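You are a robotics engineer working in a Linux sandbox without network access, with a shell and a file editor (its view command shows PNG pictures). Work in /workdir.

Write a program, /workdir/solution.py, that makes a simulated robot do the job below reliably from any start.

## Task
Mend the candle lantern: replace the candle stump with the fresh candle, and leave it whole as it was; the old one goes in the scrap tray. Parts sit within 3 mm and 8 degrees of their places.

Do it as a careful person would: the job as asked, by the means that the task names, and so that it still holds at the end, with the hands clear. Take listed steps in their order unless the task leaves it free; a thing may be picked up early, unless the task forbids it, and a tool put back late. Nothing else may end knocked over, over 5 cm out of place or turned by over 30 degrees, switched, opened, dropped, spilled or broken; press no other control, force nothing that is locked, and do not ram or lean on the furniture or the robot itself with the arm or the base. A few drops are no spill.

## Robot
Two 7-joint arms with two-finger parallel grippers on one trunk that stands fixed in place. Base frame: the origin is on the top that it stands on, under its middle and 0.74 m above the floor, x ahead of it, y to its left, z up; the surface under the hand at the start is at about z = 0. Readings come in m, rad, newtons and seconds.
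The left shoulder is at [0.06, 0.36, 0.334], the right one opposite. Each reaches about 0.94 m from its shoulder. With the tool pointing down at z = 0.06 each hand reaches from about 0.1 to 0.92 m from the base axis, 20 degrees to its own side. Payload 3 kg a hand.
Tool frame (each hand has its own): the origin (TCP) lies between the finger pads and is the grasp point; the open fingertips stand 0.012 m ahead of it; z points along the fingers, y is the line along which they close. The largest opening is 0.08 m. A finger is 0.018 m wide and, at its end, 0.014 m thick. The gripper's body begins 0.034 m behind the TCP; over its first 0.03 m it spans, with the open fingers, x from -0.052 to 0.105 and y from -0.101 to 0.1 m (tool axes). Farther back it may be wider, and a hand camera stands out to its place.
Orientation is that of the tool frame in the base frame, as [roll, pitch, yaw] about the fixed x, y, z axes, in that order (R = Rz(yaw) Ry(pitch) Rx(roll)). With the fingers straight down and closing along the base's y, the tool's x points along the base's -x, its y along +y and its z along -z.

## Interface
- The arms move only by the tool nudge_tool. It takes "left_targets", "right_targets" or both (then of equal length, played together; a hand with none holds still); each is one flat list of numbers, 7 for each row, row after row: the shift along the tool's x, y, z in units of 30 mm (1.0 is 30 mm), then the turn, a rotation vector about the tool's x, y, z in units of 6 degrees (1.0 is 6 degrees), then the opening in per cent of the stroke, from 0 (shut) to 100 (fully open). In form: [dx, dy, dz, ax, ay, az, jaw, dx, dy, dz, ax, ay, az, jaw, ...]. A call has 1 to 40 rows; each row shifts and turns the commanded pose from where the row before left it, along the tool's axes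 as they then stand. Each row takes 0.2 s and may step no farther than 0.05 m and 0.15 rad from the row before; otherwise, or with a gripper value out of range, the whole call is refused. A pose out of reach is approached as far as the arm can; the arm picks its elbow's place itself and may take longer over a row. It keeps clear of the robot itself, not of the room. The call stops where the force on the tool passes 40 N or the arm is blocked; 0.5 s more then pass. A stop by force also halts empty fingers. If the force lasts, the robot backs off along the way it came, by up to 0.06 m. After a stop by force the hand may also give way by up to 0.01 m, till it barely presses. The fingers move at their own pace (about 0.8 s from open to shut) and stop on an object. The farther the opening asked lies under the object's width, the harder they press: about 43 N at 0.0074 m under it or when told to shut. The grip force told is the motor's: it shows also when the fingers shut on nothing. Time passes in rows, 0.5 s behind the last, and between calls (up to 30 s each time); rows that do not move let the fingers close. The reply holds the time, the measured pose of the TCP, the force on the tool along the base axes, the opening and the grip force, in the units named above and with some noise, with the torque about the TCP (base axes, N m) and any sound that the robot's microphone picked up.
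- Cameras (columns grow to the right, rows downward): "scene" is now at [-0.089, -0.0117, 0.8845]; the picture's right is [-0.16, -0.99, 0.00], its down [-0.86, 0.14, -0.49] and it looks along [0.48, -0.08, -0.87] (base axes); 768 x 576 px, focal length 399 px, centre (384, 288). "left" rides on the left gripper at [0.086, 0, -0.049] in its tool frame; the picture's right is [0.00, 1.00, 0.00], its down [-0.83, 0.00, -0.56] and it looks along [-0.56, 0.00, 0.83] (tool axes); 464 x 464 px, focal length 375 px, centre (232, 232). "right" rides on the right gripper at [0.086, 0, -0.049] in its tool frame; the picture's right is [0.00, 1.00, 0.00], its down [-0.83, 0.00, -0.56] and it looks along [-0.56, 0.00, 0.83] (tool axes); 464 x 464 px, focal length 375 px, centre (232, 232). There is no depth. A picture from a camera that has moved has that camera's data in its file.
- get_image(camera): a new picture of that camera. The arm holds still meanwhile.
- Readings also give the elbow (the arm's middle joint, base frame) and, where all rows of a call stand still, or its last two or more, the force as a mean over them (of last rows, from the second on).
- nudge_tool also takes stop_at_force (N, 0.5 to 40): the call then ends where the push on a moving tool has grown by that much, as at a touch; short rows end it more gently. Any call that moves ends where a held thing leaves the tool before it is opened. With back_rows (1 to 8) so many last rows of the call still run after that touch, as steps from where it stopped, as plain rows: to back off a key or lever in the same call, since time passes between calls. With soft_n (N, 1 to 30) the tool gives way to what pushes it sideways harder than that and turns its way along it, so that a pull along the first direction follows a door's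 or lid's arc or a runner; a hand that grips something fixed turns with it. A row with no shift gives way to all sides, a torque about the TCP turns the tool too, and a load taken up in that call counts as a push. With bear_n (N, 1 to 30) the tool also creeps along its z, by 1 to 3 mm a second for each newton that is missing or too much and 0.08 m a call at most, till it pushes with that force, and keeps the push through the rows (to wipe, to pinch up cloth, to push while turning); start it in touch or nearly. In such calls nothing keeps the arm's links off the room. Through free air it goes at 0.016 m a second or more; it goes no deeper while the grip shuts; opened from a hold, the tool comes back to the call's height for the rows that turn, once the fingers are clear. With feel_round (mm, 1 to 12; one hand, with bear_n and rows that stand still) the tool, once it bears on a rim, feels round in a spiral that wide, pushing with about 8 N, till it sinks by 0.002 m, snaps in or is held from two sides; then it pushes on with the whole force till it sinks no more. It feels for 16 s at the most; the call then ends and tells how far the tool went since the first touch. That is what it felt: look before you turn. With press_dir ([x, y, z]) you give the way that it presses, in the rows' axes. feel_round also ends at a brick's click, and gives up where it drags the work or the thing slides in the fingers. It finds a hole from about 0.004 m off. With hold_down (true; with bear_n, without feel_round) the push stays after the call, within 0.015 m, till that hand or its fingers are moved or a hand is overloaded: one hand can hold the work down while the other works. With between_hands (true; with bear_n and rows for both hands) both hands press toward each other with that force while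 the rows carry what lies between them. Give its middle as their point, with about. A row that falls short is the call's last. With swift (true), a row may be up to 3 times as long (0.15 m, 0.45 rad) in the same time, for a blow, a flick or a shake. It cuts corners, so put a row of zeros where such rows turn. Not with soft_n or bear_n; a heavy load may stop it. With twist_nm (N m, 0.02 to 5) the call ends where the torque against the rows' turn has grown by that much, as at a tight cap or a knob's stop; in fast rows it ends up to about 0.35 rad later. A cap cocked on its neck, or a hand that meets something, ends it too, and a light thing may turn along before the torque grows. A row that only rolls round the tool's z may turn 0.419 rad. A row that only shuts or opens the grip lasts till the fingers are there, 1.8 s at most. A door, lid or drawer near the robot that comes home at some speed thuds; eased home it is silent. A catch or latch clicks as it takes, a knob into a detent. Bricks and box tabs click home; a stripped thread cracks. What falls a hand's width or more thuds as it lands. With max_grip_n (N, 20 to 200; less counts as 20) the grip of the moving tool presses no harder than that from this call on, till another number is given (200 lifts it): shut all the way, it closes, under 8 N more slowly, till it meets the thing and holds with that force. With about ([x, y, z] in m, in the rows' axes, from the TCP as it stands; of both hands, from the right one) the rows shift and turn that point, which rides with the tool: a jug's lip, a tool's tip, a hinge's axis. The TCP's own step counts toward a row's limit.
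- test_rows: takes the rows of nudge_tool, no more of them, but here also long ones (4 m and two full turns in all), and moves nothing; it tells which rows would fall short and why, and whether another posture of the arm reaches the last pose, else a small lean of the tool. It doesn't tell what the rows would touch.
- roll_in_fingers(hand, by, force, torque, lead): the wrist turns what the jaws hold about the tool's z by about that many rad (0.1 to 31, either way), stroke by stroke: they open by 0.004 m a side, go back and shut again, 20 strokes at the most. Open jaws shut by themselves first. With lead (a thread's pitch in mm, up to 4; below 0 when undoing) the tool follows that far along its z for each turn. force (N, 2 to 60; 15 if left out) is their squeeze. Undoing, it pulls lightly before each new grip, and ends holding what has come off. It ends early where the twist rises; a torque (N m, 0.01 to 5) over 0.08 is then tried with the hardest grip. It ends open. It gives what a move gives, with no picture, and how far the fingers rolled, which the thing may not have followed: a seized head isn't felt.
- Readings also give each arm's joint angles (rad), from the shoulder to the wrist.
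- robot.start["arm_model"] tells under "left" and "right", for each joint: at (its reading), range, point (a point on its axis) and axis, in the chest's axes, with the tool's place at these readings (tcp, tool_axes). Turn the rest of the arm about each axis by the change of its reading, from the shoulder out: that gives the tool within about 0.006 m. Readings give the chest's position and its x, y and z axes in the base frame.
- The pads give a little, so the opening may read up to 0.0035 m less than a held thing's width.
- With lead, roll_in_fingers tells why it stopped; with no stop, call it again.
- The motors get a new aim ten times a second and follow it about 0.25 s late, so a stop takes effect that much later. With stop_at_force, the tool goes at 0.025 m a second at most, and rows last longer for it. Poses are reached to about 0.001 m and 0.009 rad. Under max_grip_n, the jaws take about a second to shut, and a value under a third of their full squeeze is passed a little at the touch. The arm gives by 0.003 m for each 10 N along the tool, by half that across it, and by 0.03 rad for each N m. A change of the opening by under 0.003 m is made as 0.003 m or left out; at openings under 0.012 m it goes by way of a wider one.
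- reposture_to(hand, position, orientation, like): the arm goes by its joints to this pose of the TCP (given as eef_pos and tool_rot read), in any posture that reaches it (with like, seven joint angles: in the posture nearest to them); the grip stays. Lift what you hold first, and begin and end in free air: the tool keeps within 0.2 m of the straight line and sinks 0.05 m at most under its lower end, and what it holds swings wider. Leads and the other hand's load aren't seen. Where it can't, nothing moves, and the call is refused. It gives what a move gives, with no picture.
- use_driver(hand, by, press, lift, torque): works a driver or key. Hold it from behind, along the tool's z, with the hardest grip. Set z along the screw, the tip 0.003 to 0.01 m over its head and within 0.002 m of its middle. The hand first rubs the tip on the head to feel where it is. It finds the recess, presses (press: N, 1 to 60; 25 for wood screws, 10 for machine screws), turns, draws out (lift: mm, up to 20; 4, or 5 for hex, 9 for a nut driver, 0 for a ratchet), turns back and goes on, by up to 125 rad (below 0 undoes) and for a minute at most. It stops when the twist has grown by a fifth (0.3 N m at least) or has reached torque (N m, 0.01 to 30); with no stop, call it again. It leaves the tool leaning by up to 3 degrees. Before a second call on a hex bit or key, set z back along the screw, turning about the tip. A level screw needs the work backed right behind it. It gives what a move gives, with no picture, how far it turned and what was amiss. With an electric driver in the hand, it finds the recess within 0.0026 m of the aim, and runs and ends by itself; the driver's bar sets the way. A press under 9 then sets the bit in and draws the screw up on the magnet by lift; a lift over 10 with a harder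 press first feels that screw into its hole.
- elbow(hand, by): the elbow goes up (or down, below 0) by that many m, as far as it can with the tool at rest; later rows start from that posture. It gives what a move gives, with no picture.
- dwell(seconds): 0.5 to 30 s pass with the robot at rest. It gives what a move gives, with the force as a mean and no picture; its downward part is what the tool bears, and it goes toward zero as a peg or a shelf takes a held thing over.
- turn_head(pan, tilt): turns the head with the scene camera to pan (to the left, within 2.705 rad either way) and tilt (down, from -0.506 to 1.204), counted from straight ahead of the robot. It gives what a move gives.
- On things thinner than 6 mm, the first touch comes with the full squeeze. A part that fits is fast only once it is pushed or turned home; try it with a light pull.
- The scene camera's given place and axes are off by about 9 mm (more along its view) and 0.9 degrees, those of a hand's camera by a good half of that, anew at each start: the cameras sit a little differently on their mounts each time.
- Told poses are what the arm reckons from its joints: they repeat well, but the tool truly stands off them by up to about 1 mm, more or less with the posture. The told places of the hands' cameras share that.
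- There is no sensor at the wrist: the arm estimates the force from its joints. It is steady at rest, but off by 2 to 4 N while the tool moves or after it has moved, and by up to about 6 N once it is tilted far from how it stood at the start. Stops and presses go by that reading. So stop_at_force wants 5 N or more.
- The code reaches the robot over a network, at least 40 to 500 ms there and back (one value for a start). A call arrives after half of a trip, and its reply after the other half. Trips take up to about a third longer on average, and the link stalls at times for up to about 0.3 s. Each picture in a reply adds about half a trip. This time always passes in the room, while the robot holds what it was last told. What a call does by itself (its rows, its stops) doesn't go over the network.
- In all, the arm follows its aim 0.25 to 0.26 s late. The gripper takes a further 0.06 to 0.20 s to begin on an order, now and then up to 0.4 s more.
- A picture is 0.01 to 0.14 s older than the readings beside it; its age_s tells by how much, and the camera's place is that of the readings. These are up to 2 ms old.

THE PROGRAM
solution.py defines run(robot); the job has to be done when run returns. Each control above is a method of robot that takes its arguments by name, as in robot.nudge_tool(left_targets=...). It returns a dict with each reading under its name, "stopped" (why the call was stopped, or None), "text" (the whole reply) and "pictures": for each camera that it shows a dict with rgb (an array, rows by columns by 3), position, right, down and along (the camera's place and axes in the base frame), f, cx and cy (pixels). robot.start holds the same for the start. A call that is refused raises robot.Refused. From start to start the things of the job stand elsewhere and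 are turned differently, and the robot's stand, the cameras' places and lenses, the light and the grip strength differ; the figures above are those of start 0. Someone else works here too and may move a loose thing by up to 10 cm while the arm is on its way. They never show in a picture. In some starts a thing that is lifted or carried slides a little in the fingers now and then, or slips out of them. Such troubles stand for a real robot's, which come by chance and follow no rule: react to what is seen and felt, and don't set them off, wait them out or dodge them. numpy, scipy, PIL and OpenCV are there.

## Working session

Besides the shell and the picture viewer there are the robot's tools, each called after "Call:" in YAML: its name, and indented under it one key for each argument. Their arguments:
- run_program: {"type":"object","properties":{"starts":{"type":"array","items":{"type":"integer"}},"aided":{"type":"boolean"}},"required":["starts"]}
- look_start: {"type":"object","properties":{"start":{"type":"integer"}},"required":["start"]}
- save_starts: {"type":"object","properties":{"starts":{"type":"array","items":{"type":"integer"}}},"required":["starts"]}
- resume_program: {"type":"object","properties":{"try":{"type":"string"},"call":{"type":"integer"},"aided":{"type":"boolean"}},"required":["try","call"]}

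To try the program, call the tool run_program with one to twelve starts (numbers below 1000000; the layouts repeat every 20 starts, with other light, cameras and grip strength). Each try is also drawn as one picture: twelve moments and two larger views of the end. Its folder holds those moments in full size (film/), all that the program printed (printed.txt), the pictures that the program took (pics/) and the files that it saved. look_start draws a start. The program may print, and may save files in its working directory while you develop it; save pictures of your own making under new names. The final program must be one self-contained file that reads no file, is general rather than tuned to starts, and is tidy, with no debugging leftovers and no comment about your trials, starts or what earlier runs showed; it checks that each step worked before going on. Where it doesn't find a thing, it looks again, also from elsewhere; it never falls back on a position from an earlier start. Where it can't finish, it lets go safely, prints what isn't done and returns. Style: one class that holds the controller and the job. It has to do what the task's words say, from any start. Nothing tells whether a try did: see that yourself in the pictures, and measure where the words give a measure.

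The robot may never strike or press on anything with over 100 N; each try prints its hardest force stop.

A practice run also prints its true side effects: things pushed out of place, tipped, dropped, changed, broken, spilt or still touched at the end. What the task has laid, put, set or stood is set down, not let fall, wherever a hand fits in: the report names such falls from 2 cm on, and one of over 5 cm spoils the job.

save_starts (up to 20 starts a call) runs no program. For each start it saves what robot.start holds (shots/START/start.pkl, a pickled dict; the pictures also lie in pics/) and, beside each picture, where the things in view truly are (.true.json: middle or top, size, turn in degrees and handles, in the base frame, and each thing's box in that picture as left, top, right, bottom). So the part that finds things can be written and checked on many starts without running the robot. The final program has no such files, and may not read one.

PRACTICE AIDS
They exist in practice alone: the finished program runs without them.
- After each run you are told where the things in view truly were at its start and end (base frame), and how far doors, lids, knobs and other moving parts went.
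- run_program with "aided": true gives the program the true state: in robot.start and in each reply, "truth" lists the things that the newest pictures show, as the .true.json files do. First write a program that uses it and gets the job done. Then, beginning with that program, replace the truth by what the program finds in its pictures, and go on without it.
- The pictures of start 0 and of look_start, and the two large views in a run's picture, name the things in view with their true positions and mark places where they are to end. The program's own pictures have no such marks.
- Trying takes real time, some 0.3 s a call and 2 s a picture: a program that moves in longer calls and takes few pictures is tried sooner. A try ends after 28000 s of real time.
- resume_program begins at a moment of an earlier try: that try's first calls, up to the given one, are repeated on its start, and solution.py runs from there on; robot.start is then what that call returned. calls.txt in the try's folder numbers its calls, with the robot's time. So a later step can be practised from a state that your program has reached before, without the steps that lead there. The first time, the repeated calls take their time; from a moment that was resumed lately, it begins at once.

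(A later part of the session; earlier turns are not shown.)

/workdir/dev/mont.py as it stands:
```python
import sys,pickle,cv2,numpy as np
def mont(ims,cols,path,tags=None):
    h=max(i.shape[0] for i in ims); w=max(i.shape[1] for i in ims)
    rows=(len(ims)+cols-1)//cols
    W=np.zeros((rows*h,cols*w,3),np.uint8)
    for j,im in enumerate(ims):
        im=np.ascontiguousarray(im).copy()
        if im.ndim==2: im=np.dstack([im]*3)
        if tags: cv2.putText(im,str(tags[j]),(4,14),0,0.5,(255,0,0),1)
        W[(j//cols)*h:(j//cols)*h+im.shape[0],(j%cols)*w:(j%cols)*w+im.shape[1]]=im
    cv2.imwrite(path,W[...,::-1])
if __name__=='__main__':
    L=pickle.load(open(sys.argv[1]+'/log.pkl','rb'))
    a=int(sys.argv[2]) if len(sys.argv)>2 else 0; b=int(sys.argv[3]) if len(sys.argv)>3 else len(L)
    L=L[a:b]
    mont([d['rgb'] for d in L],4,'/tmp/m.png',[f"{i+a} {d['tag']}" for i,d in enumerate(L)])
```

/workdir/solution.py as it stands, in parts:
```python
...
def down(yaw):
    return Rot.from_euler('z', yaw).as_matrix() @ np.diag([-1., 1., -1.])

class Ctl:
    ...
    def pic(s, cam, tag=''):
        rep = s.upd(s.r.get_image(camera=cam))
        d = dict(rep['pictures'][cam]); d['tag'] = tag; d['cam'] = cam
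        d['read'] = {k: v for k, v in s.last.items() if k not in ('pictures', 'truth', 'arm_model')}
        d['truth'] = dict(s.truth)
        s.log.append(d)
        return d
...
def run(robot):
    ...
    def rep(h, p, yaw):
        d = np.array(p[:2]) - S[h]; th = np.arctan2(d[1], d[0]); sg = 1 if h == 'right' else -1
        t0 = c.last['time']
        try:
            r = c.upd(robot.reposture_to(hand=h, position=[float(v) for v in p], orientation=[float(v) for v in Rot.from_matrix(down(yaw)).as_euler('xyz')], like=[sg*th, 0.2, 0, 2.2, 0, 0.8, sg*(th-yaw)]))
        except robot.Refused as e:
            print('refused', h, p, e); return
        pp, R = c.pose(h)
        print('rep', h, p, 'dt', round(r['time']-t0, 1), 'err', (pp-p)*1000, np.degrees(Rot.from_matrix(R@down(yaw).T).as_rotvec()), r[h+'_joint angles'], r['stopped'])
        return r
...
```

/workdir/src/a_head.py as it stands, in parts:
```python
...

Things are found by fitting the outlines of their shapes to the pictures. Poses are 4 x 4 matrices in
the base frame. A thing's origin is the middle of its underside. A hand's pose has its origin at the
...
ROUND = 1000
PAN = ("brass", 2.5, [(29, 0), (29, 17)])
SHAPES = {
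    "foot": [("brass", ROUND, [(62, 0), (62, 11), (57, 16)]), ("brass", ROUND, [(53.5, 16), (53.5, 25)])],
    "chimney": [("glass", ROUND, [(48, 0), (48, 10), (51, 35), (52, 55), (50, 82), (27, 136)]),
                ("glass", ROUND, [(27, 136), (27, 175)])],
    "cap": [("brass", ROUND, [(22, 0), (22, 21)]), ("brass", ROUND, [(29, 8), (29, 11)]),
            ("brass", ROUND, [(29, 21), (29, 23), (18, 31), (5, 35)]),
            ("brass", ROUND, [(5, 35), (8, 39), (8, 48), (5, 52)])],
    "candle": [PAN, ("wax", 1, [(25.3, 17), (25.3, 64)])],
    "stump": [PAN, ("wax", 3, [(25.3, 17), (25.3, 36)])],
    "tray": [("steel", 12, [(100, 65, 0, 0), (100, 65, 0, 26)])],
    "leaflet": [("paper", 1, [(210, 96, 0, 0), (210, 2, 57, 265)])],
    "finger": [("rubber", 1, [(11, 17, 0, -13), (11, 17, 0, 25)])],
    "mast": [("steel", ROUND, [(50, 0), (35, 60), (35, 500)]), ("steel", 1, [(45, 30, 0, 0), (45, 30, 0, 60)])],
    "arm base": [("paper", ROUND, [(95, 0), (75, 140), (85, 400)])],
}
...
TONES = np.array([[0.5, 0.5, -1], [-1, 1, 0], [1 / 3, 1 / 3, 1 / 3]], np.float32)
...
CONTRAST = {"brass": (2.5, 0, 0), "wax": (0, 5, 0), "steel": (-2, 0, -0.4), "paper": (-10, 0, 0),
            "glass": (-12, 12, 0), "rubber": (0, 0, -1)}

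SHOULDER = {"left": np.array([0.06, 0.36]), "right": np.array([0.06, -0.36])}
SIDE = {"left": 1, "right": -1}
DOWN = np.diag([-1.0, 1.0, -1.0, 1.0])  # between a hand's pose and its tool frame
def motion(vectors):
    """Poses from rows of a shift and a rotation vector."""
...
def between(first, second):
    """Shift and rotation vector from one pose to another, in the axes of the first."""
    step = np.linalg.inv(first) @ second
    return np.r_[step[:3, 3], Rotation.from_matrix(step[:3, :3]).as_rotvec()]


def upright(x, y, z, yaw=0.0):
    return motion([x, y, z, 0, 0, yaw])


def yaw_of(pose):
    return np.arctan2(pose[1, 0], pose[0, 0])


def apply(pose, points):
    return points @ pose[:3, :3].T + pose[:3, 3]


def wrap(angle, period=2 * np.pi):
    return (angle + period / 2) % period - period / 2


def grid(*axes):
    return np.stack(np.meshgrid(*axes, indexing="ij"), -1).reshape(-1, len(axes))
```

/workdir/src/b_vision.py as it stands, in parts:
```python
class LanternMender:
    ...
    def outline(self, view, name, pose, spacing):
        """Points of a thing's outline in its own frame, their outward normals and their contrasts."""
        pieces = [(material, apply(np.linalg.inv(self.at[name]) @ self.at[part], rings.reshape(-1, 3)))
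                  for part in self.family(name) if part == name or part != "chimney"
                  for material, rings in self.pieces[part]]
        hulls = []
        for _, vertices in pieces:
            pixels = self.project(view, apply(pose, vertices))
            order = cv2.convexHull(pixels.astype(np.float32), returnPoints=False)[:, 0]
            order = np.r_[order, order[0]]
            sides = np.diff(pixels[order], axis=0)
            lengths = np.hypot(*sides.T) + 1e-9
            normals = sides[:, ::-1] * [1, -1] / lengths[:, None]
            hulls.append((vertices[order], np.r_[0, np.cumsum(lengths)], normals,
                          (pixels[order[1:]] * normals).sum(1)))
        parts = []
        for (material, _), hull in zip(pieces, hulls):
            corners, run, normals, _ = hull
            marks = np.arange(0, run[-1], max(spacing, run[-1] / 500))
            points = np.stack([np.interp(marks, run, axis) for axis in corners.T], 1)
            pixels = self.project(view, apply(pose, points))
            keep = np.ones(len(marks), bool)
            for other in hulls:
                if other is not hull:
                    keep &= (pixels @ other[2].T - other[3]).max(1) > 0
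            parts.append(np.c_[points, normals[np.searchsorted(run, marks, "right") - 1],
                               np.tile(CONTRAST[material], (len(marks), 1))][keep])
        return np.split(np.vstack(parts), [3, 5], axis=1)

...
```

View /tmp/m.png

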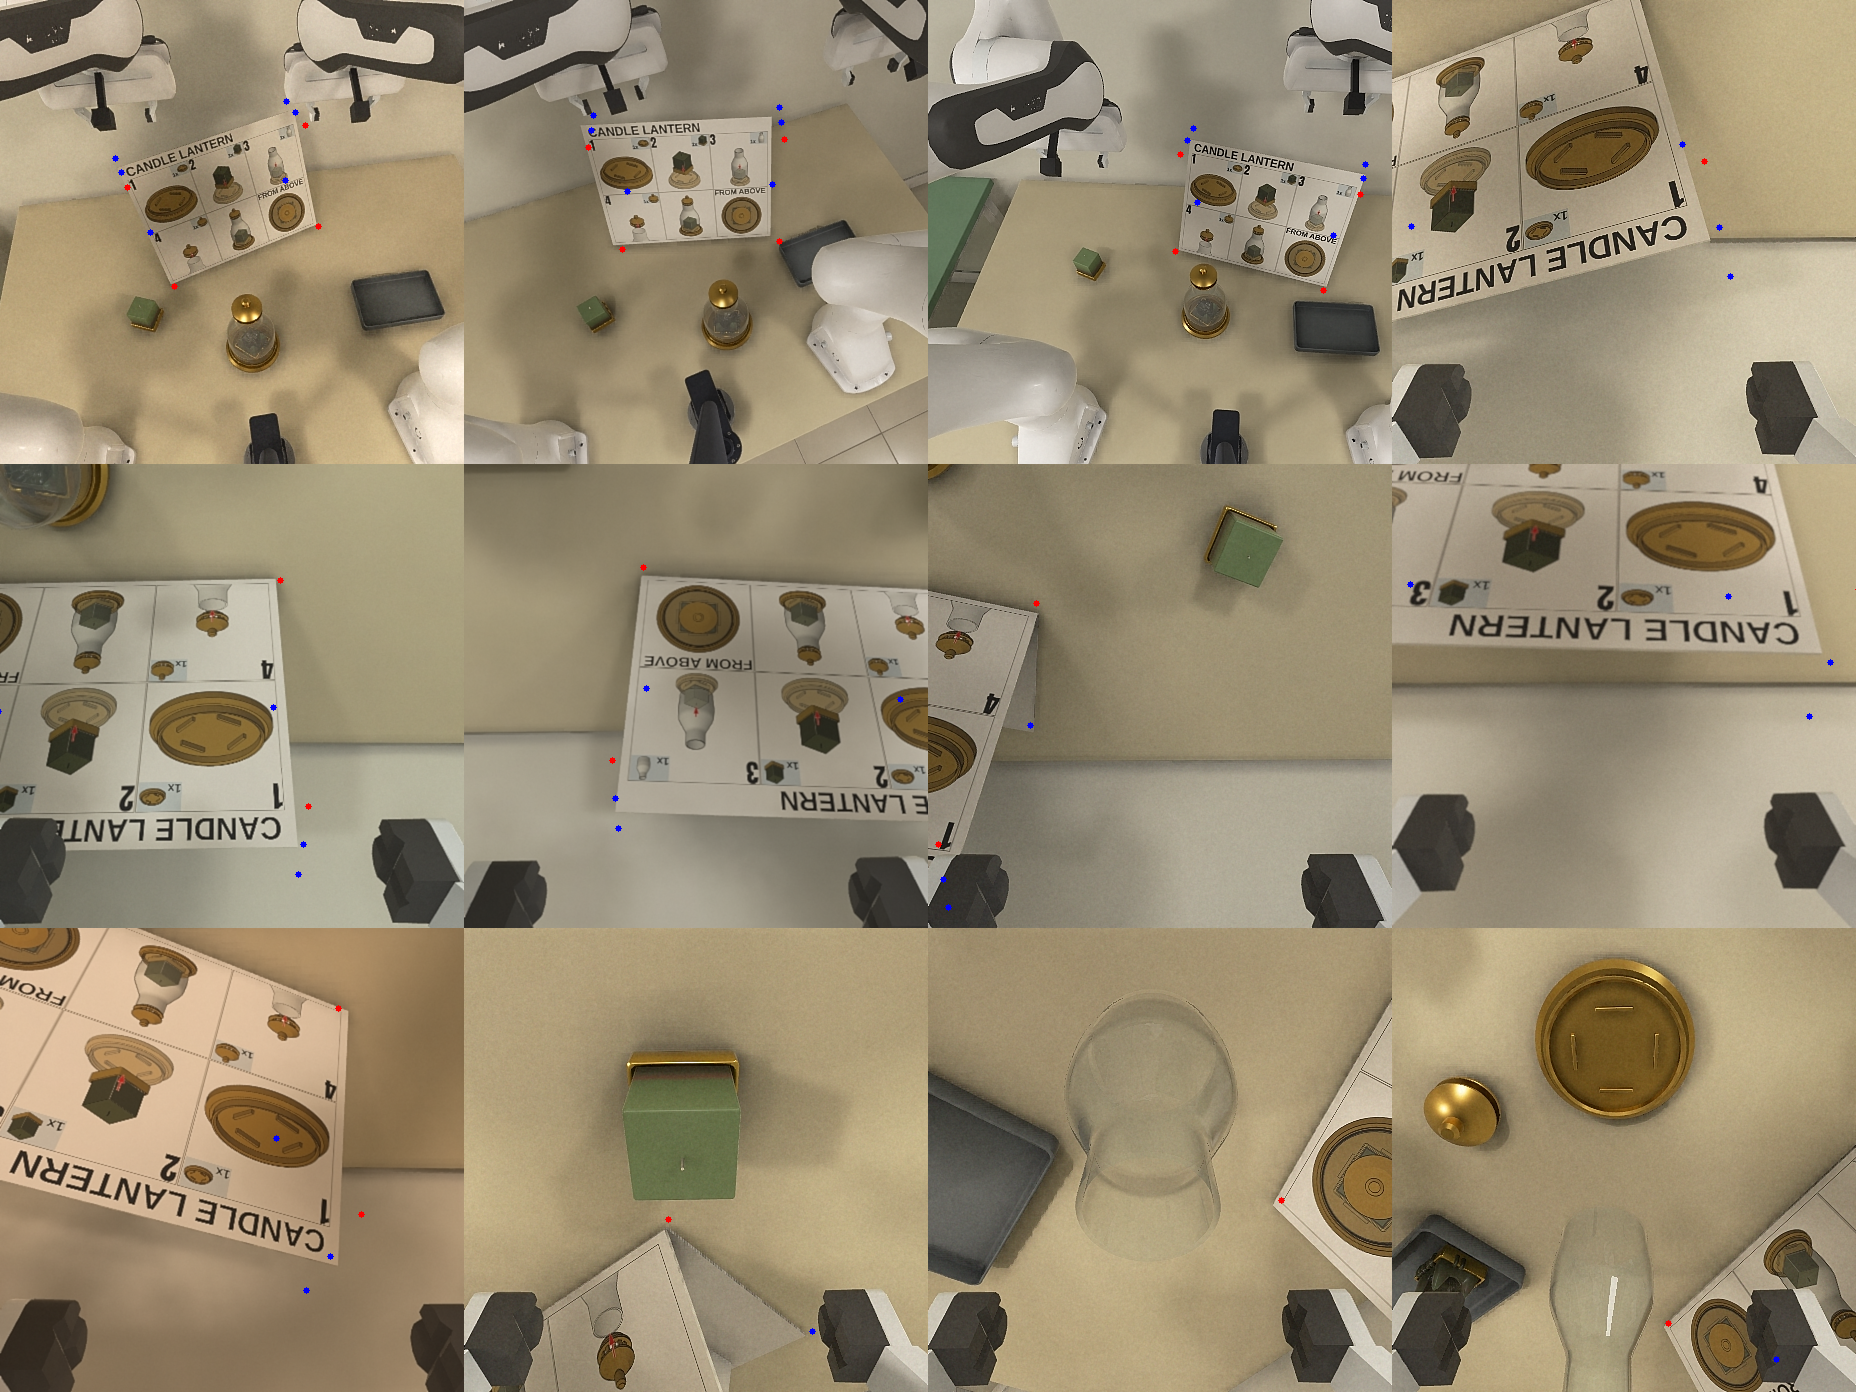

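```bash
cd /workdir; sed -i 's|marks = np.arange(0, run\[-1\], max(spacing, run\[-1\] / 500))|marks = np.linspace(0, run[-1], min(int(run[-1] / spacing) + 4, 500), endpoint=False)|' src/b_vision.py; python3 /tmp/t2.py | tail -13
```

```text
16 stump foot [-0.0459 -0.7912  0.    ] 0.0 s=0.64 dt=0.3 yaw 1.3 conf 1.43
18 stump open foot [ 0.252  -0.4908  0.    ] 0.0 s=0.73 dt=0.6 yaw 0.9 conf 1.43
20 stump up foot [ 0.774  -0.5471  0.    ] 0.0 s=0.89 dt=0.2 yaw 2.0 conf 1.78
21 tray tray [-0.3589 -1.0147  0.    ] 0.1 s=0.78 dt=0.3 
23 stump in tray tray [-0.2326  1.6547  0.    ] -0.0 s=0.61 dt=0.5 
23 stump in tray stump [ 37.3223 -76.6116   0.    ] -45.0 s=0.00 dt=1.1 
24 foot foot [0.3524 0.0521 0.    ] 0.0 s=0.94 dt=0.1 yaw 1.7 conf 1.69
25 foot foot [ 0.5678 -0.4786  0.    ] 0.0 s=0.66 dt=0.3 yaw 0.9 conf 1.60
27 foot foot [ 1.2676 -1.6678  0.    ] 0.0 s=0.71 dt=0.3 yaw -0.2 conf 1.58
28 candle candle [1.5999 0.4716 0.    ] -0.0 s=0.44 dt=0.8 
29 candle open candle [1.6673 0.0831 0.    ] 0.5 s=0.75 dt=3.0 
31 candle up candle [1.2195 0.1207 0.    ] 0.4 s=0.79 dt=2.9 
35 candle in foot [ 1.4504 -0.8382  0.    ] 0.0 s=0.66 dt=0.2 yaw -0.8 conf 1.66
```

View /tmp/m.png

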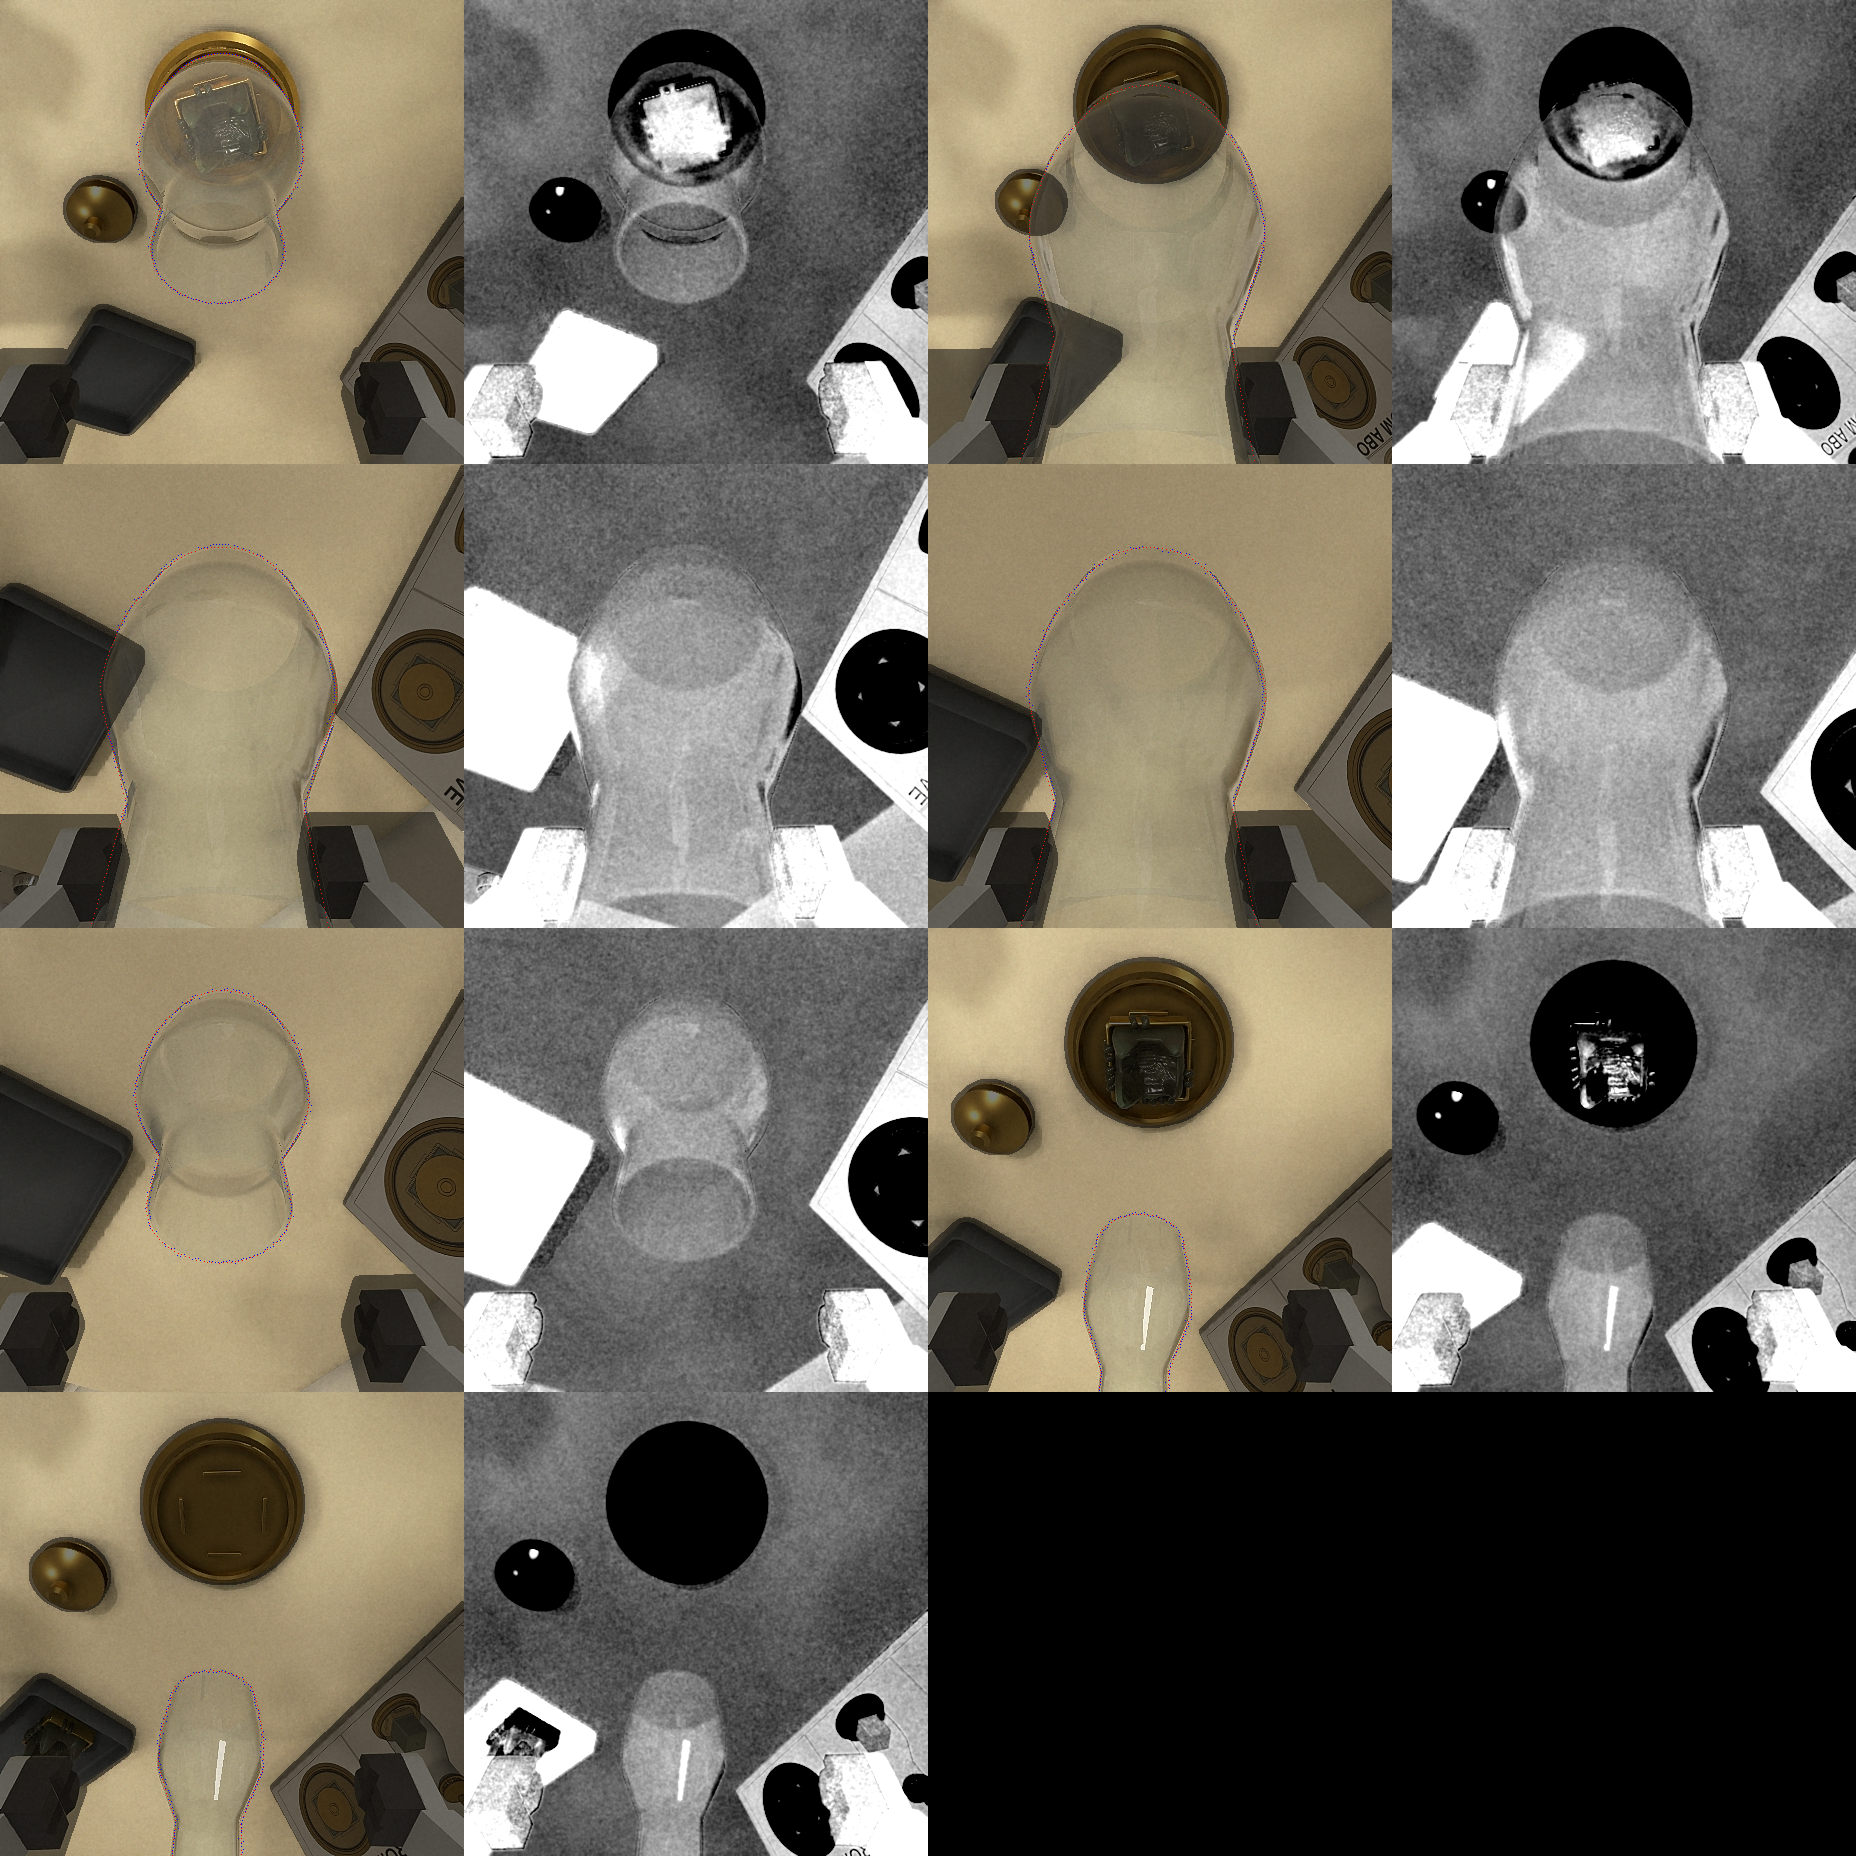

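```bash
cd /workdir; python3 - <<'E'
s=open('src/a_head.py').read()
s=s.replace('''    "candle": [PAN, ("wax", 1, [(25.3, 17), (25.3, 64)])],
    "stump": [PAN, ("wax", 3, [(25.3, 17), (25.3, 36)])],''','''    "candle": PAN + [("wax", 1, [(25.3, 17), (25.3, 64)])],
    "stump": PAN + [("wax", 3, [(25.3, 17), (25.3, 36)]), (None, 3, [(26, 36), (26, 58)])],''')
s=s.replace('PAN = ("brass", 2.5, [(29, 0), (29, 17)])','PAN = [("brass", 2.5, [(29, 0), (29, 17)]), ("wax", 1, [(27, 17)])]')
s=s.replace('"finger": [("rubber"','"finger": [(None').replace('[("steel", ROUND, [(50, 0), (35, 60), (35, 500)]), ("steel", 1, [(45, 30, 0, 0), (45, 30, 0, 60)])]','[(None, ROUND, [(50, 0), (35, 60), (35, 500)]), (None, 1, [(30, 45, -40, 0), (30, 45, -40, 60)])]').replace('[("paper", ROUND, [(95','[(None, ROUND, [(95').replace(', "rubber": (0, 0, -1)','')
s=s.replace('''SHOULDER = {''','''GRIP_HEIGHT = {"cap": 0.0485, "chimney": 0.157, "stump": 0.027, "candle": 0.038}
GRIP_WIDTH = {"cap": 0.015, "chimney": 0.053, "stump": 0.056, "candle": 0.050}
SEAT_HEIGHT = {"cap": 0.183, "chimney": 0.016, "stump": 0.016, "candle": 0.016}
SQUARE = ("stump", "candle")
TRAY_FLOOR = 0.004

REACH = (0.30, 0.78)  # from the shoulder's axis, with the fingers down
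TWIST = (-2.7, 1.2)  # of the last joint
CRUISE = 0.32
# The hand as boxes that go on upward: x from, x to, half width, underside.
HAND_BOXES = ((-0.011, 0.011, 0.056, -0.013), (-0.105, 0.052, 0.101, 0.034))
SHOULDER = {''')
open('src/a_head.py','w').write(s)
E
cat > src/b_vision.py <<'E'
class LanternMender:
    def __init__(self, robot):
        self.robot = robot
        self.reading = robot.start
        self.pieces = {name: [(material, self.rings(corner, rings)) for material, corner, rings in shape]
                       for name, shape in SHAPES.items()}
        self.clouds = {name: self.cloud(name) for name in SHAPES}
        self.mount = {camera: np.eye(4) for camera in ("scene", "left", "right")}
        self.calibrated = set()
        self.hand = "left"
        self.aim = {hand: self.pose(hand) for hand in SIDE}
        self.jaw = 100.0
        self.at = {}  # poses of the things
        self.on = {"cap": "foot", "chimney": "foot", "stump": "foot", "candle": "table"}
        self.held = None
        self.grasp = np.eye(4)  # pose of the held thing in the hand
        self.spin = None  # the foot's yaw when it was first seen
        self.bare = None

    # ---------------------------------------------------------------- shapes

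    @staticmethod
    def rings(corner, sizes):
        """Points round each ring of a piece: rectangles with rounded corners, or circles."""
        angles = np.arange(96) * np.pi / 48
        square = np.c_[np.cos(angles), np.sin(angles)]
        square /= np.abs(square).max(1, keepdims=True)
        rings = []
        for size in sizes:
            *half, offset, z = size if len(size) == 4 else (size[0], size[0], 0, size[1])
            radius = min(corner, *half)
            core = np.clip(square * half, radius - np.array(half), np.array(half) - radius)
            out = square * half - core
            ring = core + radius * out / np.linalg.norm(out, axis=1, keepdims=True)
            rings.append(np.c_[ring + [0, offset], np.full(len(ring), z)])
        return np.array(rings) / 1000

    def cloud(self, name):
        """Points all over a thing, about 15 mm apart."""
        points = np.vstack([np.linspace(low, high, int((high - low)[0, 2] / 0.015) + 2).reshape(-1, 3)
                            for _, rings in self.pieces[name] for low, high in zip(rings, rings[1:])])
        points = points[np.argsort(-points[:, 2])]
        return points[np.unique(np.round(points[:, :2] / 0.012), axis=0, return_index=True)[1]]

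    def stack(self, name):
        """A thing, what it sits on, and all else that sits there."""
        base = self.on[name] if self.on.get(name) in ("foot", "tray") else name
        return [base] + [part for part, under in self.on.items() if under == base]

    def believe(self, name, pose):
        """Take a new pose for a thing; what sits on it goes along."""
        for part, under in self.on.items():
            if under == name and part in self.at:
                self.at[part] = pose @ np.linalg.inv(self.at[name]) @ self.at[part]
        self.at[name] = pose

    # ---------------------------------------------------------------- pictures

    def look(self, camera=None):
        camera = camera or self.hand
        return self.develop(camera, self.call("get_image", camera=camera)["pictures"][camera])

    def develop(self, camera, picture):
        pose = np.eye(4)
        pose[:3] = np.stack([picture[key] for key in ("right", "down", "along", "position")], 1)
        light = np.log(cv2.GaussianBlur(picture["rgb"].astype(np.float32), (0, 0), 0.7) + 8)
        fingers = [self.pose() @ upright(0, side * (self.gap() / 2 + 0.016), 0)
                   for side in (-1, 1) if camera != "scene"]
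        return {"camera": camera, "pose": pose, "f": picture["f"], "tones": light @ TONES.T,
                "centre": np.array([picture["cx"], picture["cy"]]) - 0.5, "fingers": fingers}

    def project(self, view, points, mount=None):
        eye = view["pose"] @ (self.mount[view["camera"]] if mount is None else mount)
        seen = (points - eye[:3, 3]) @ eye[:3, :3]
        return view["centre"] + view["f"] * seen[..., :2] / np.maximum(seen[..., 2:], 0.02)

    @staticmethod
    def sample(image, pixels):
        pixels = pixels.astype(np.float32)
        return cv2.remap(image, pixels[..., 0], pixels[..., 1], cv2.INTER_LINEAR, borderValue=(np.nan,) * 3)

    def unhidden(self, view, name):
        """The picture's tones, blanked where the fingers or other opaque things are."""
        others = [("finger", pose) for pose in view["fingers"]]
        if name != self.held or name == "chimney":
            others += [(other, pose) for other, pose in self.at.items()
                       if other not in self.stack(name) + ["chimney"]]
        hidden = np.zeros(view["tones"].shape[:2], np.uint8)
        for other, pose in others:
            for _, rings in self.pieces[other]:
                pixels = self.project(view, apply(pose, rings.reshape(-1, 3)))
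                cv2.fillConvexPoly(hidden, cv2.convexHull(pixels.astype(np.int32)), 1)
        tones = view["tones"].copy()
        tones[cv2.dilate(hidden, np.ones((5, 5), np.uint8)) > 0] = np.nan
        return tones

    def outline(self, view, name, pose, spacing):
        """Points of a thing's outlines in its own frame, their outward normals and their contrasts."""
        hulls = []
        for material, rings in self.pieces[name]:
            vertices = rings.reshape(-1, 3)
            pixels = self.project(view, apply(pose, vertices))
            order = cv2.convexHull(pixels.astype(np.float32), returnPoints=False)[:, 0]
            order = np.r_[order, order[0]]
            sides = np.diff(pixels[order], axis=0)
            lengths = np.hypot(*sides.T) + 1e-9
            normals = sides[:, ::-1] * [1, -1] / lengths[:, None]
            hulls.append((material, vertices[order], np.r_[0, np.cumsum(lengths)], normals,
                          (pixels[order[1:]] * normals).sum(1)))
        found = []
        for index, (material, corners, run, normals, _) in enumerate(hulls):
            if material is None:
                continue
            marks = np.linspace(0, run[-1], min(int(run[-1] / spacing) + 4, 500), endpoint=False)
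            points = np.stack([np.interp(marks, run, axis) for axis in corners.T], 1)
            pixels = self.project(view, apply(pose, points))
            keep = np.ones(len(marks), bool)
            for other, (other_material, _, _, other_normals, limits) in enumerate(hulls):
                if other > index or (other < index and other_material == material):
                    keep &= (pixels @ other_normals.T - limits).max(1) > 0
            found.append(np.c_[points, normals[np.searchsorted(run, marks, "right") - 1],
                               np.tile(CONTRAST[material], (len(marks), 1))][keep])
        return np.split(np.vstack(found), [3, 5], axis=1)

    def edges(self, view, tones, name, pose, reach):
        """Pair outline points with edges up to `reach` pixels off; also count the points in sight."""
        points, normals, contrast = self.outline(view, name, pose, 3)
        pixels = self.project(view, apply(pose, points))
        offsets = np.arange(-reach - 2, reach + 2.1, 0.5)
        across = self.sample(tones, pixels[:, None] + offsets[:, None] * normals[:, None])
        cue = (across * contrast[:, None]).sum(2)
        slope = cue[:, 2:-6] - cue[:, 6:-2]
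        offsets = offsets[4:-4]
        in_sight = np.isfinite(slope[:, len(offsets) // 2])
        slope = np.nan_to_num(slope).clip(0)
        peak = (np.minimum(slope, 0.6 + 0.1 * slope) * np.exp(-0.5 * (offsets / reach) ** 2)).argmax(1)
        near = slope ** 2 * (np.abs(offsets - offsets[peak, None]) <= 1.5) + 1e-12
        offset = near @ offsets / near.sum(1)
        good = in_sight & (slope[np.arange(len(peak)), peak] > 0.2)
        found = (pixels + offset[:, None] * normals)[good]
        return (view, points[good], normals[good], found), offset[good], in_sight.sum()

    def misfit(self, match, pose, mount=None):
        view, points, normals, found = match
        return ((self.project(view, apply(pose, points), mount) - found) * normals).sum(1)

    def fit(self, view, tones, name, pose, freedom):
        """Draw a pose to the edges along the given motions; also give the share of the outline that fits."""
        for reach in (8, 5, 3, 3):
            match, _, _ = self.edges(view, tones, name, pose, reach)
            step = least_squares(lambda x: np.r_[self.misfit(match, pose @ motion(x @ freedom)), x],
                                 np.zeros(len(freedom)), loss="soft_l1", f_scale=0.5, max_nfev=12).x
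            pose = pose @ motion(step @ freedom)
        _, offsets, in_sight = self.edges(view, tones, name, pose, 3)
        return pose, np.sum(np.abs(offsets) < 1.5) / (in_sight + 10)

    def search(self, view, name, anchors, shifts, freedom):
        """The best fit among the anchor poses, each shifted in all the given ways."""
        tones = self.unhidden(view, name)
        leads = []
        for anchor in anchors:
            points, normals, contrast = self.outline(view, name, anchor, 5)
            pick = slice(None, None, len(points) // 100 + 1)
            pixels = self.project(view, apply(anchor, points[pick]) + shifts[:, None])
            width = np.clip(np.median(np.linalg.norm(pixels[1] - pixels[0], axis=1)), 2, 8) * normals[pick]
            step = self.sample(tones, pixels - width) - self.sample(tones, pixels + width)
            step = (step * contrast[pick]).sum(2).clip(-0.3, 0.7)
            score = np.nansum(step, 1) / (np.isfinite(step).sum(1) + 0.3 * step.shape[1])
            leads.append((score.max(), upright(*shifts[score.argmax()]) @ anchor))
        leads.sort(key=lambda lead: -lead[0])
        return max((self.fit(view, tones, name, pose, freedom) for _, pose in leads[:4]), key=lambda fit: fit[1])

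    @staticmethod
    def standing(name):
        """The motions that are open to a thing that stands upright."""
        return np.diag([0.01, 0.01, 0, 0, 0, 0.2])[[0, 1] if name in ("foot", "chimney", "cap") else [0, 1, 5]]

    def scan(self, view, name, around, radius):
        """Search a square round a pose for a thing that stands upright at that height."""
        turns = {"stump": np.arange(-45, 45, 11.25), "candle": np.arange(-45, 45, 11.25),
                 "tray": np.arange(-90, 90, 12), "leaflet": np.arange(-42, 43, 7)}.get(name, [0])
        tile = np.arange(-8, 9) * np.clip(np.linalg.norm((view["pose"] - around)[:3, 3]) * 0.008, 0.002, 0.005)
        count = int(np.ceil(radius / np.ptp(tile) - 0.5))
        tiles = np.arange(-count, count + 1) * np.ptp(tile)
        anchors = [upright(x, y, 0) @ around @ upright(0, 0, 0, yaw)
                   for x, y, yaw in grid(tiles, tiles, np.radians(turns))]
        return self.search(view, name, anchors, grid(tile, tile, [0]), self.standing(name))

    def seat_yaw(self, view):
        """The foot's yaw, from the straight edges of its ribs or of the pan that sits between them."""
        foot = self.at["foot"]
        filled = any(self.on[name] == "foot" for name in SQUARE)
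        lines = grid([0.027, 0.029] if filled else [0.0305, 0.033],
                     np.linspace(-1, 1, 25) * (0.024 if filled else 0.013), [0.033 if filled else 0.020])
        yaws = np.radians(np.arange(0, 360, 0.5))
        points = np.array([apply(foot @ upright(0, 0, 0, yaw), lines) for yaw in yaws])
        pixels = self.project(view, points).reshape(len(yaws), 2, -1, 2)
        along = pixels[:, :, -1:] - pixels[:, :, :1]
        normals = along[..., ::-1] * [1, -1] / np.linalg.norm(along, axis=-1, keepdims=True)
        light = np.ascontiguousarray(self.unhidden(view, "foot")[..., 2])
        sides = [self.sample(light, (pixels + sign * normals).reshape(len(yaws), -1, 2)) for sign in (-1, 1)]
        step = np.nan_to_num(np.sqrt(np.abs(sides[0] - sides[1])))
        score = step.mean(1).reshape(4, -1).mean(0) + 1e-9
        off_peak = wrap(yaws[:len(score)] - yaws[score.argmax()], np.pi / 2)
        weight = (score - 0.5 * (score.max() + np.median(score))).clip(1e-12) * (np.abs(off_peak) < 0.1)
        turn = wrap(yaws[score.argmax()] + off_peak @ weight / weight.sum(), np.pi / 2)
        return turn, score.max() / np.median(score)

    def spot(self, view, name, radius=0.13):
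        """Measure a thing where it is believed to be, else search round there. Tells whether it was seen."""
        pose, share = self.fit(view, self.unhidden(view, name), name, self.at[name], self.standing(name))
        if share < 0.45:
            pose, share = self.scan(view, name, self.at[name], radius)
        if share < 0.35:
            return False
        self.believe(name, pose)
        if name == "foot" and "chimney" not in (self.held, *self.stack("foot")):
            turn, clearness = self.seat_yaw(view)
            if clearness > 1.25:
                self.believe(name, pose @ upright(0, 0, 0, turn))
                self.spin = self.spin if self.spin is not None else yaw_of(self.at[name])
        return True

    def spot_held(self, view):
        """Measure how the held thing lies in the fingers: it may have slid or swung between the pads."""
        name, hand = self.held, self.pose()
        to_thing = self.grasp[:3, :3].T
        swing = np.r_[np.cross(to_thing[:, 1], to_thing @ self.grasp[:3, 3]), to_thing[:, 1]]
        freedom = np.array([np.r_[to_thing[:, 0], 0, 0, 0] * 0.001, np.r_[to_thing[:, 2], 0, 0, 0] * 0.001,
                            swing * 0.01])
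        pose, share = self.fit(view, self.unhidden(view, name), name, self.at[name], freedom)
        if share < 0.5:
            anchors = [hand @ motion([0, 0, 0, 0, pitch, 0]) @ self.grasp for pitch in np.linspace(-0.3, 0.3, 21)]
            steps = np.arange(-10, 11) * 0.0012
            pose, share = self.search(view, name, anchors, grid(steps, [0], steps) @ hand[:3, :3].T, freedom)
        if share > 0.35:
            self.grasp, self.at[name] = np.linalg.inv(hand) @ pose, pose

E
cat > src/c_motion.py <<'E'
    # ---------------------------------------------------------------- the arms

    def call(self, control, **arguments):
        try:
            reply = getattr(self.robot, control)(**arguments)
        except self.robot.Refused as refusal:
            raise RuntimeError(f"{control} was refused: {refusal}") from refusal
        if "left_eef_pos" in reply:
            self.reading = reply
        if self.held:
            self.at[self.held] = self.pose() @ self.grasp
        return reply

    def pose(self, hand=None):
        hand = hand or self.hand
        turn = Rotation.from_euler("xyz", self.reading[hand + "_tool_rot"]).as_rotvec()
        return motion([*self.reading[hand + "_eef_pos"], *turn]) @ DOWN

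    def gap(self):
        return self.reading[self.hand + "_finger_gap"]

    def set_jaw(self, opening):
        self.jaw = 100 * min(opening / 0.08, 1.0)
        self.call("nudge_tool", **{self.hand + "_targets": [0.0] * 6 + [self.jaw]})

    def follow(self, goals, step=0.03, **guard):
        """Go through the poses in straight lines. Tells whether the move was stopped."""
        at, rows = self.aim[self.hand], []
        for goal in goals:
            start, whole = at, between(at, goal)
            count = int(max(np.linalg.norm(whole[:3]) / step, np.linalg.norm(whole[3:]) / 0.12)) + 1
            for ahead in start @ motion(np.outer(np.arange(1, count + 1) / count, whole)):
                row = between(at @ DOWN, ahead @ DOWN)
                rows.append([*row[:3] / 0.03, *row[3:] / np.radians(6), self.jaw])
                at = ahead
        for first in range(0, len(rows), 40):
            targets = {self.hand + "_targets": np.ravel(rows[first:first + 40]).tolist()}
            stopped = self.call("nudge_tool", **targets, **guard)["stopped"]
            if stopped:
                break
        miss = between(at, self.pose())
        lost_track = stopped or np.linalg.norm(miss[:3]) > 0.004
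        self.aim[self.hand] = self.pose() if lost_track else at @ motion(miss / 2)
        if self.held and self.gap() < GRIP_WIDTH[self.held] - 0.008:
            self.lose()
        return bool(stopped)

    def move(self, *goals, within=0.004, **options):
        """Go through the poses and settle on the last one, or raise."""
        for _ in range(4):
            if self.follow(goals, **options):
                raise RuntimeError(f"the {self.hand} hand was stopped on its way")
            goals = goals[-1:]
            miss = np.linalg.norm(between(goals[0], self.pose()) * [1, 1, 1, 0.1, 0.1, 0.1])
            if miss < within:
                return
        if miss > 0.005:
            raise RuntimeError(f"the {self.hand} hand fell {miss:.3f} m short")

    def lift_to(self, z, **options):
        goal = self.aim[self.hand].copy()
        goal[2, 3] = z
        self.move(goal, **options)

    @staticmethod
    def polar(hand, x, y, yaw):
        """Distance and bearing from the shoulder, and the last joint's angle for that yaw."""
        dx, dy = x - SHOULDER[hand][0], y - SHOULDER[hand][1]
        bearing = np.arctan2(dy, dx)
        return np.hypot(dx, dy), bearing, wrap(SIDE[hand] * (yaw - bearing) - np.mean(TWIST)) + np.mean(TWIST)

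    def slack(self, hand, xy):
        """How far inside the hand's reach these places lie."""
        distance = np.linalg.norm(np.asarray(xy) - SHOULDER[hand], axis=-1)
        return np.minimum(distance - REACH[0], REACH[1] - distance)

    def reachers(self, xy):
        slack = {hand: self.slack(hand, xy) for hand in SIDE}
        return [hand for hand in SIDE if slack[hand] >= min(0, max(slack.values()))]

    def overhang(self, hand, stances, leave_out=()):
        """For rows of x, y, yaw: how far each obstacle point lies beside each part of the hand and its load,
        and at which height of the TCP it is level with that part's underside."""
        things = [(name, pose) for name, pose in self.at.items() if name not in (self.held, *leave_out)]
        things += [("mast", upright(0, 0, 0, np.pi / 2)), ("arm base", upright(0.06, -SHOULDER[hand][1], 0))]
        points = np.vstack([apply(pose, self.clouds[name]) for name, pose in things])
        x, y, yaw = np.asarray(stances).T[..., None]
        dx, dy = points[:, 0] - x, points[:, 1] - y
        ahead, aside = dx * np.cos(yaw) + dy * np.sin(yaw), np.abs(dy * np.cos(yaw) - dx * np.sin(yaw))
        parts = [(np.hypot(np.maximum(back - ahead, ahead - front).clip(0), (aside - half).clip(0)), underside)
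                 for back, front, half, underside in HAND_BOXES]
        bearing = self.polar(hand, x, y, yaw)[1]
        parts.append((np.hypot(dx + 0.09 * np.cos(bearing), dy + 0.09 * np.sin(bearing)) - 0.11, 0.14))
        if self.held:
            load = apply(self.grasp, self.clouds[self.held])
            parts.append((np.hypot(dx, dy) - np.hypot(*load[:, :2].T).max(), self.grasp[2, 3]))
        return (np.hstack([beside.clip(0) for beside, _ in parts]),
                np.hstack([points[:, 2] - underside for _, underside in parts]))

    def headroom(self, stances):
        """The lowest height of the TCP at which the hand and its load pass over everything."""
        beside, level = self.overhang(self.hand, stances)
        return max(level[(beside < 0.02).any(0)].max(initial=0) + 0.015, 0.03 - self.grasp[2, 3] * bool(self.held))

    def ease(self, hand, xy, z, yaws, leave_out=()):
        """Rate yaws of the hand at a place, by the room that it has there and by the wrist's twist."""
        beside, level = self.overhang(hand, [(*xy, yaw) for yaw in yaws], leave_out)
        room = np.hypot(beside, (z - level).clip(0)).min(1)
        twist = self.polar(hand, *xy, np.asarray(yaws))[2]
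        return np.where((twist > TWIST[0]) & (twist < TWIST[1]),
                        np.minimum(room, 0.03 + 0.2 * room.clip(0, 0.08)) - 0.002 * np.abs(twist - np.mean(TWIST)), -1)

    def travel(self, goal):
        """Go to above a pose, round the shoulder, as low as is safe but no lower than that pose."""
        here = self.aim[self.hand]
        ends = [self.polar(self.hand, *pose[:2, 3], yaw_of(pose)) for pose in (here, goal)]
        chord = (goal - here)[:2, 3]
        share = np.linspace(0, 1, int(max(np.hypot(*chord) / 0.025, abs(ends[1][2] - ends[0][2]) / 0.11)) + 2)
        distance, bearing, twist = (np.array(ends[0]) + np.outer(share, np.subtract(ends[1], ends[0]))).T
        arc = SHOULDER[self.hand] + distance[:, None] * np.c_[np.cos(bearing), np.sin(bearing)]
        routes = []
        for bulge in (0, 0.15, -0.15, 0.3, -0.3, 0.5, -0.5):
            route = np.c_[arc + bulge * np.outer(np.sin(np.pi * share), chord[::-1] * [1, -1]),
                          bearing + SIDE[self.hand] * twist]
            if not bulge or self.slack(self.hand, route[:, :2]).min() >= min(0, self.slack(self.hand, arc).min()):
                height = max(self.headroom(route), goal[2, 3])
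                routes.append((height + 0.05 * abs(bulge), height, route))
        _, height, route = min(routes, key=lambda option: option[0])
        height = min(height, 0.45)
        lean = upright(0, 0, 0, -yaw_of(goal))[:3, :3] @ goal[:3, :3]
        poses = np.array([upright(x, y, height, yaw) for x, y, yaw in route])
        poses[:, :3, :3] = poses[:, :3, :3] @ lean
        poses[:, 2, 3] = np.maximum(height, np.interp(share, (0, 1), (here[2, 3], height)))
        self.move(*poses)

    def unwind(self):
        """Bring a drifted elbow back into the arm's plane. For an empty hand, high up."""
        if abs(self.reading[self.hand + "_joint angles"][2]) < 0.7:
            return
        pose = self.pose()
        _, bearing, twist = self.polar(self.hand, *pose[:2, 3], yaw_of(pose))
        try:
            self.call("reposture_to", hand=self.hand, position=pose[:3, 3].tolist(),
                      orientation=Rotation.from_matrix((pose @ DOWN)[:3, :3]).as_euler("xyz").tolist(),
                      like=[float(-SIDE[self.hand] * bearing), 0.2, 0.0, 2.2, 0.0, 0.8, float(twist)])
        except RuntimeError:
            return
        self.aim[self.hand] = self.pose()

    def swing(self, hand, x, y, z, yaw=0.0):
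        """Take an empty hand to a place high above the table."""
        self.hand = hand
        self.lift_to(max(self.pose()[2, 3], CRUISE + 0.03))
        self.travel(upright(x, SIDE[hand] * y, z, SIDE[hand] * yaw))
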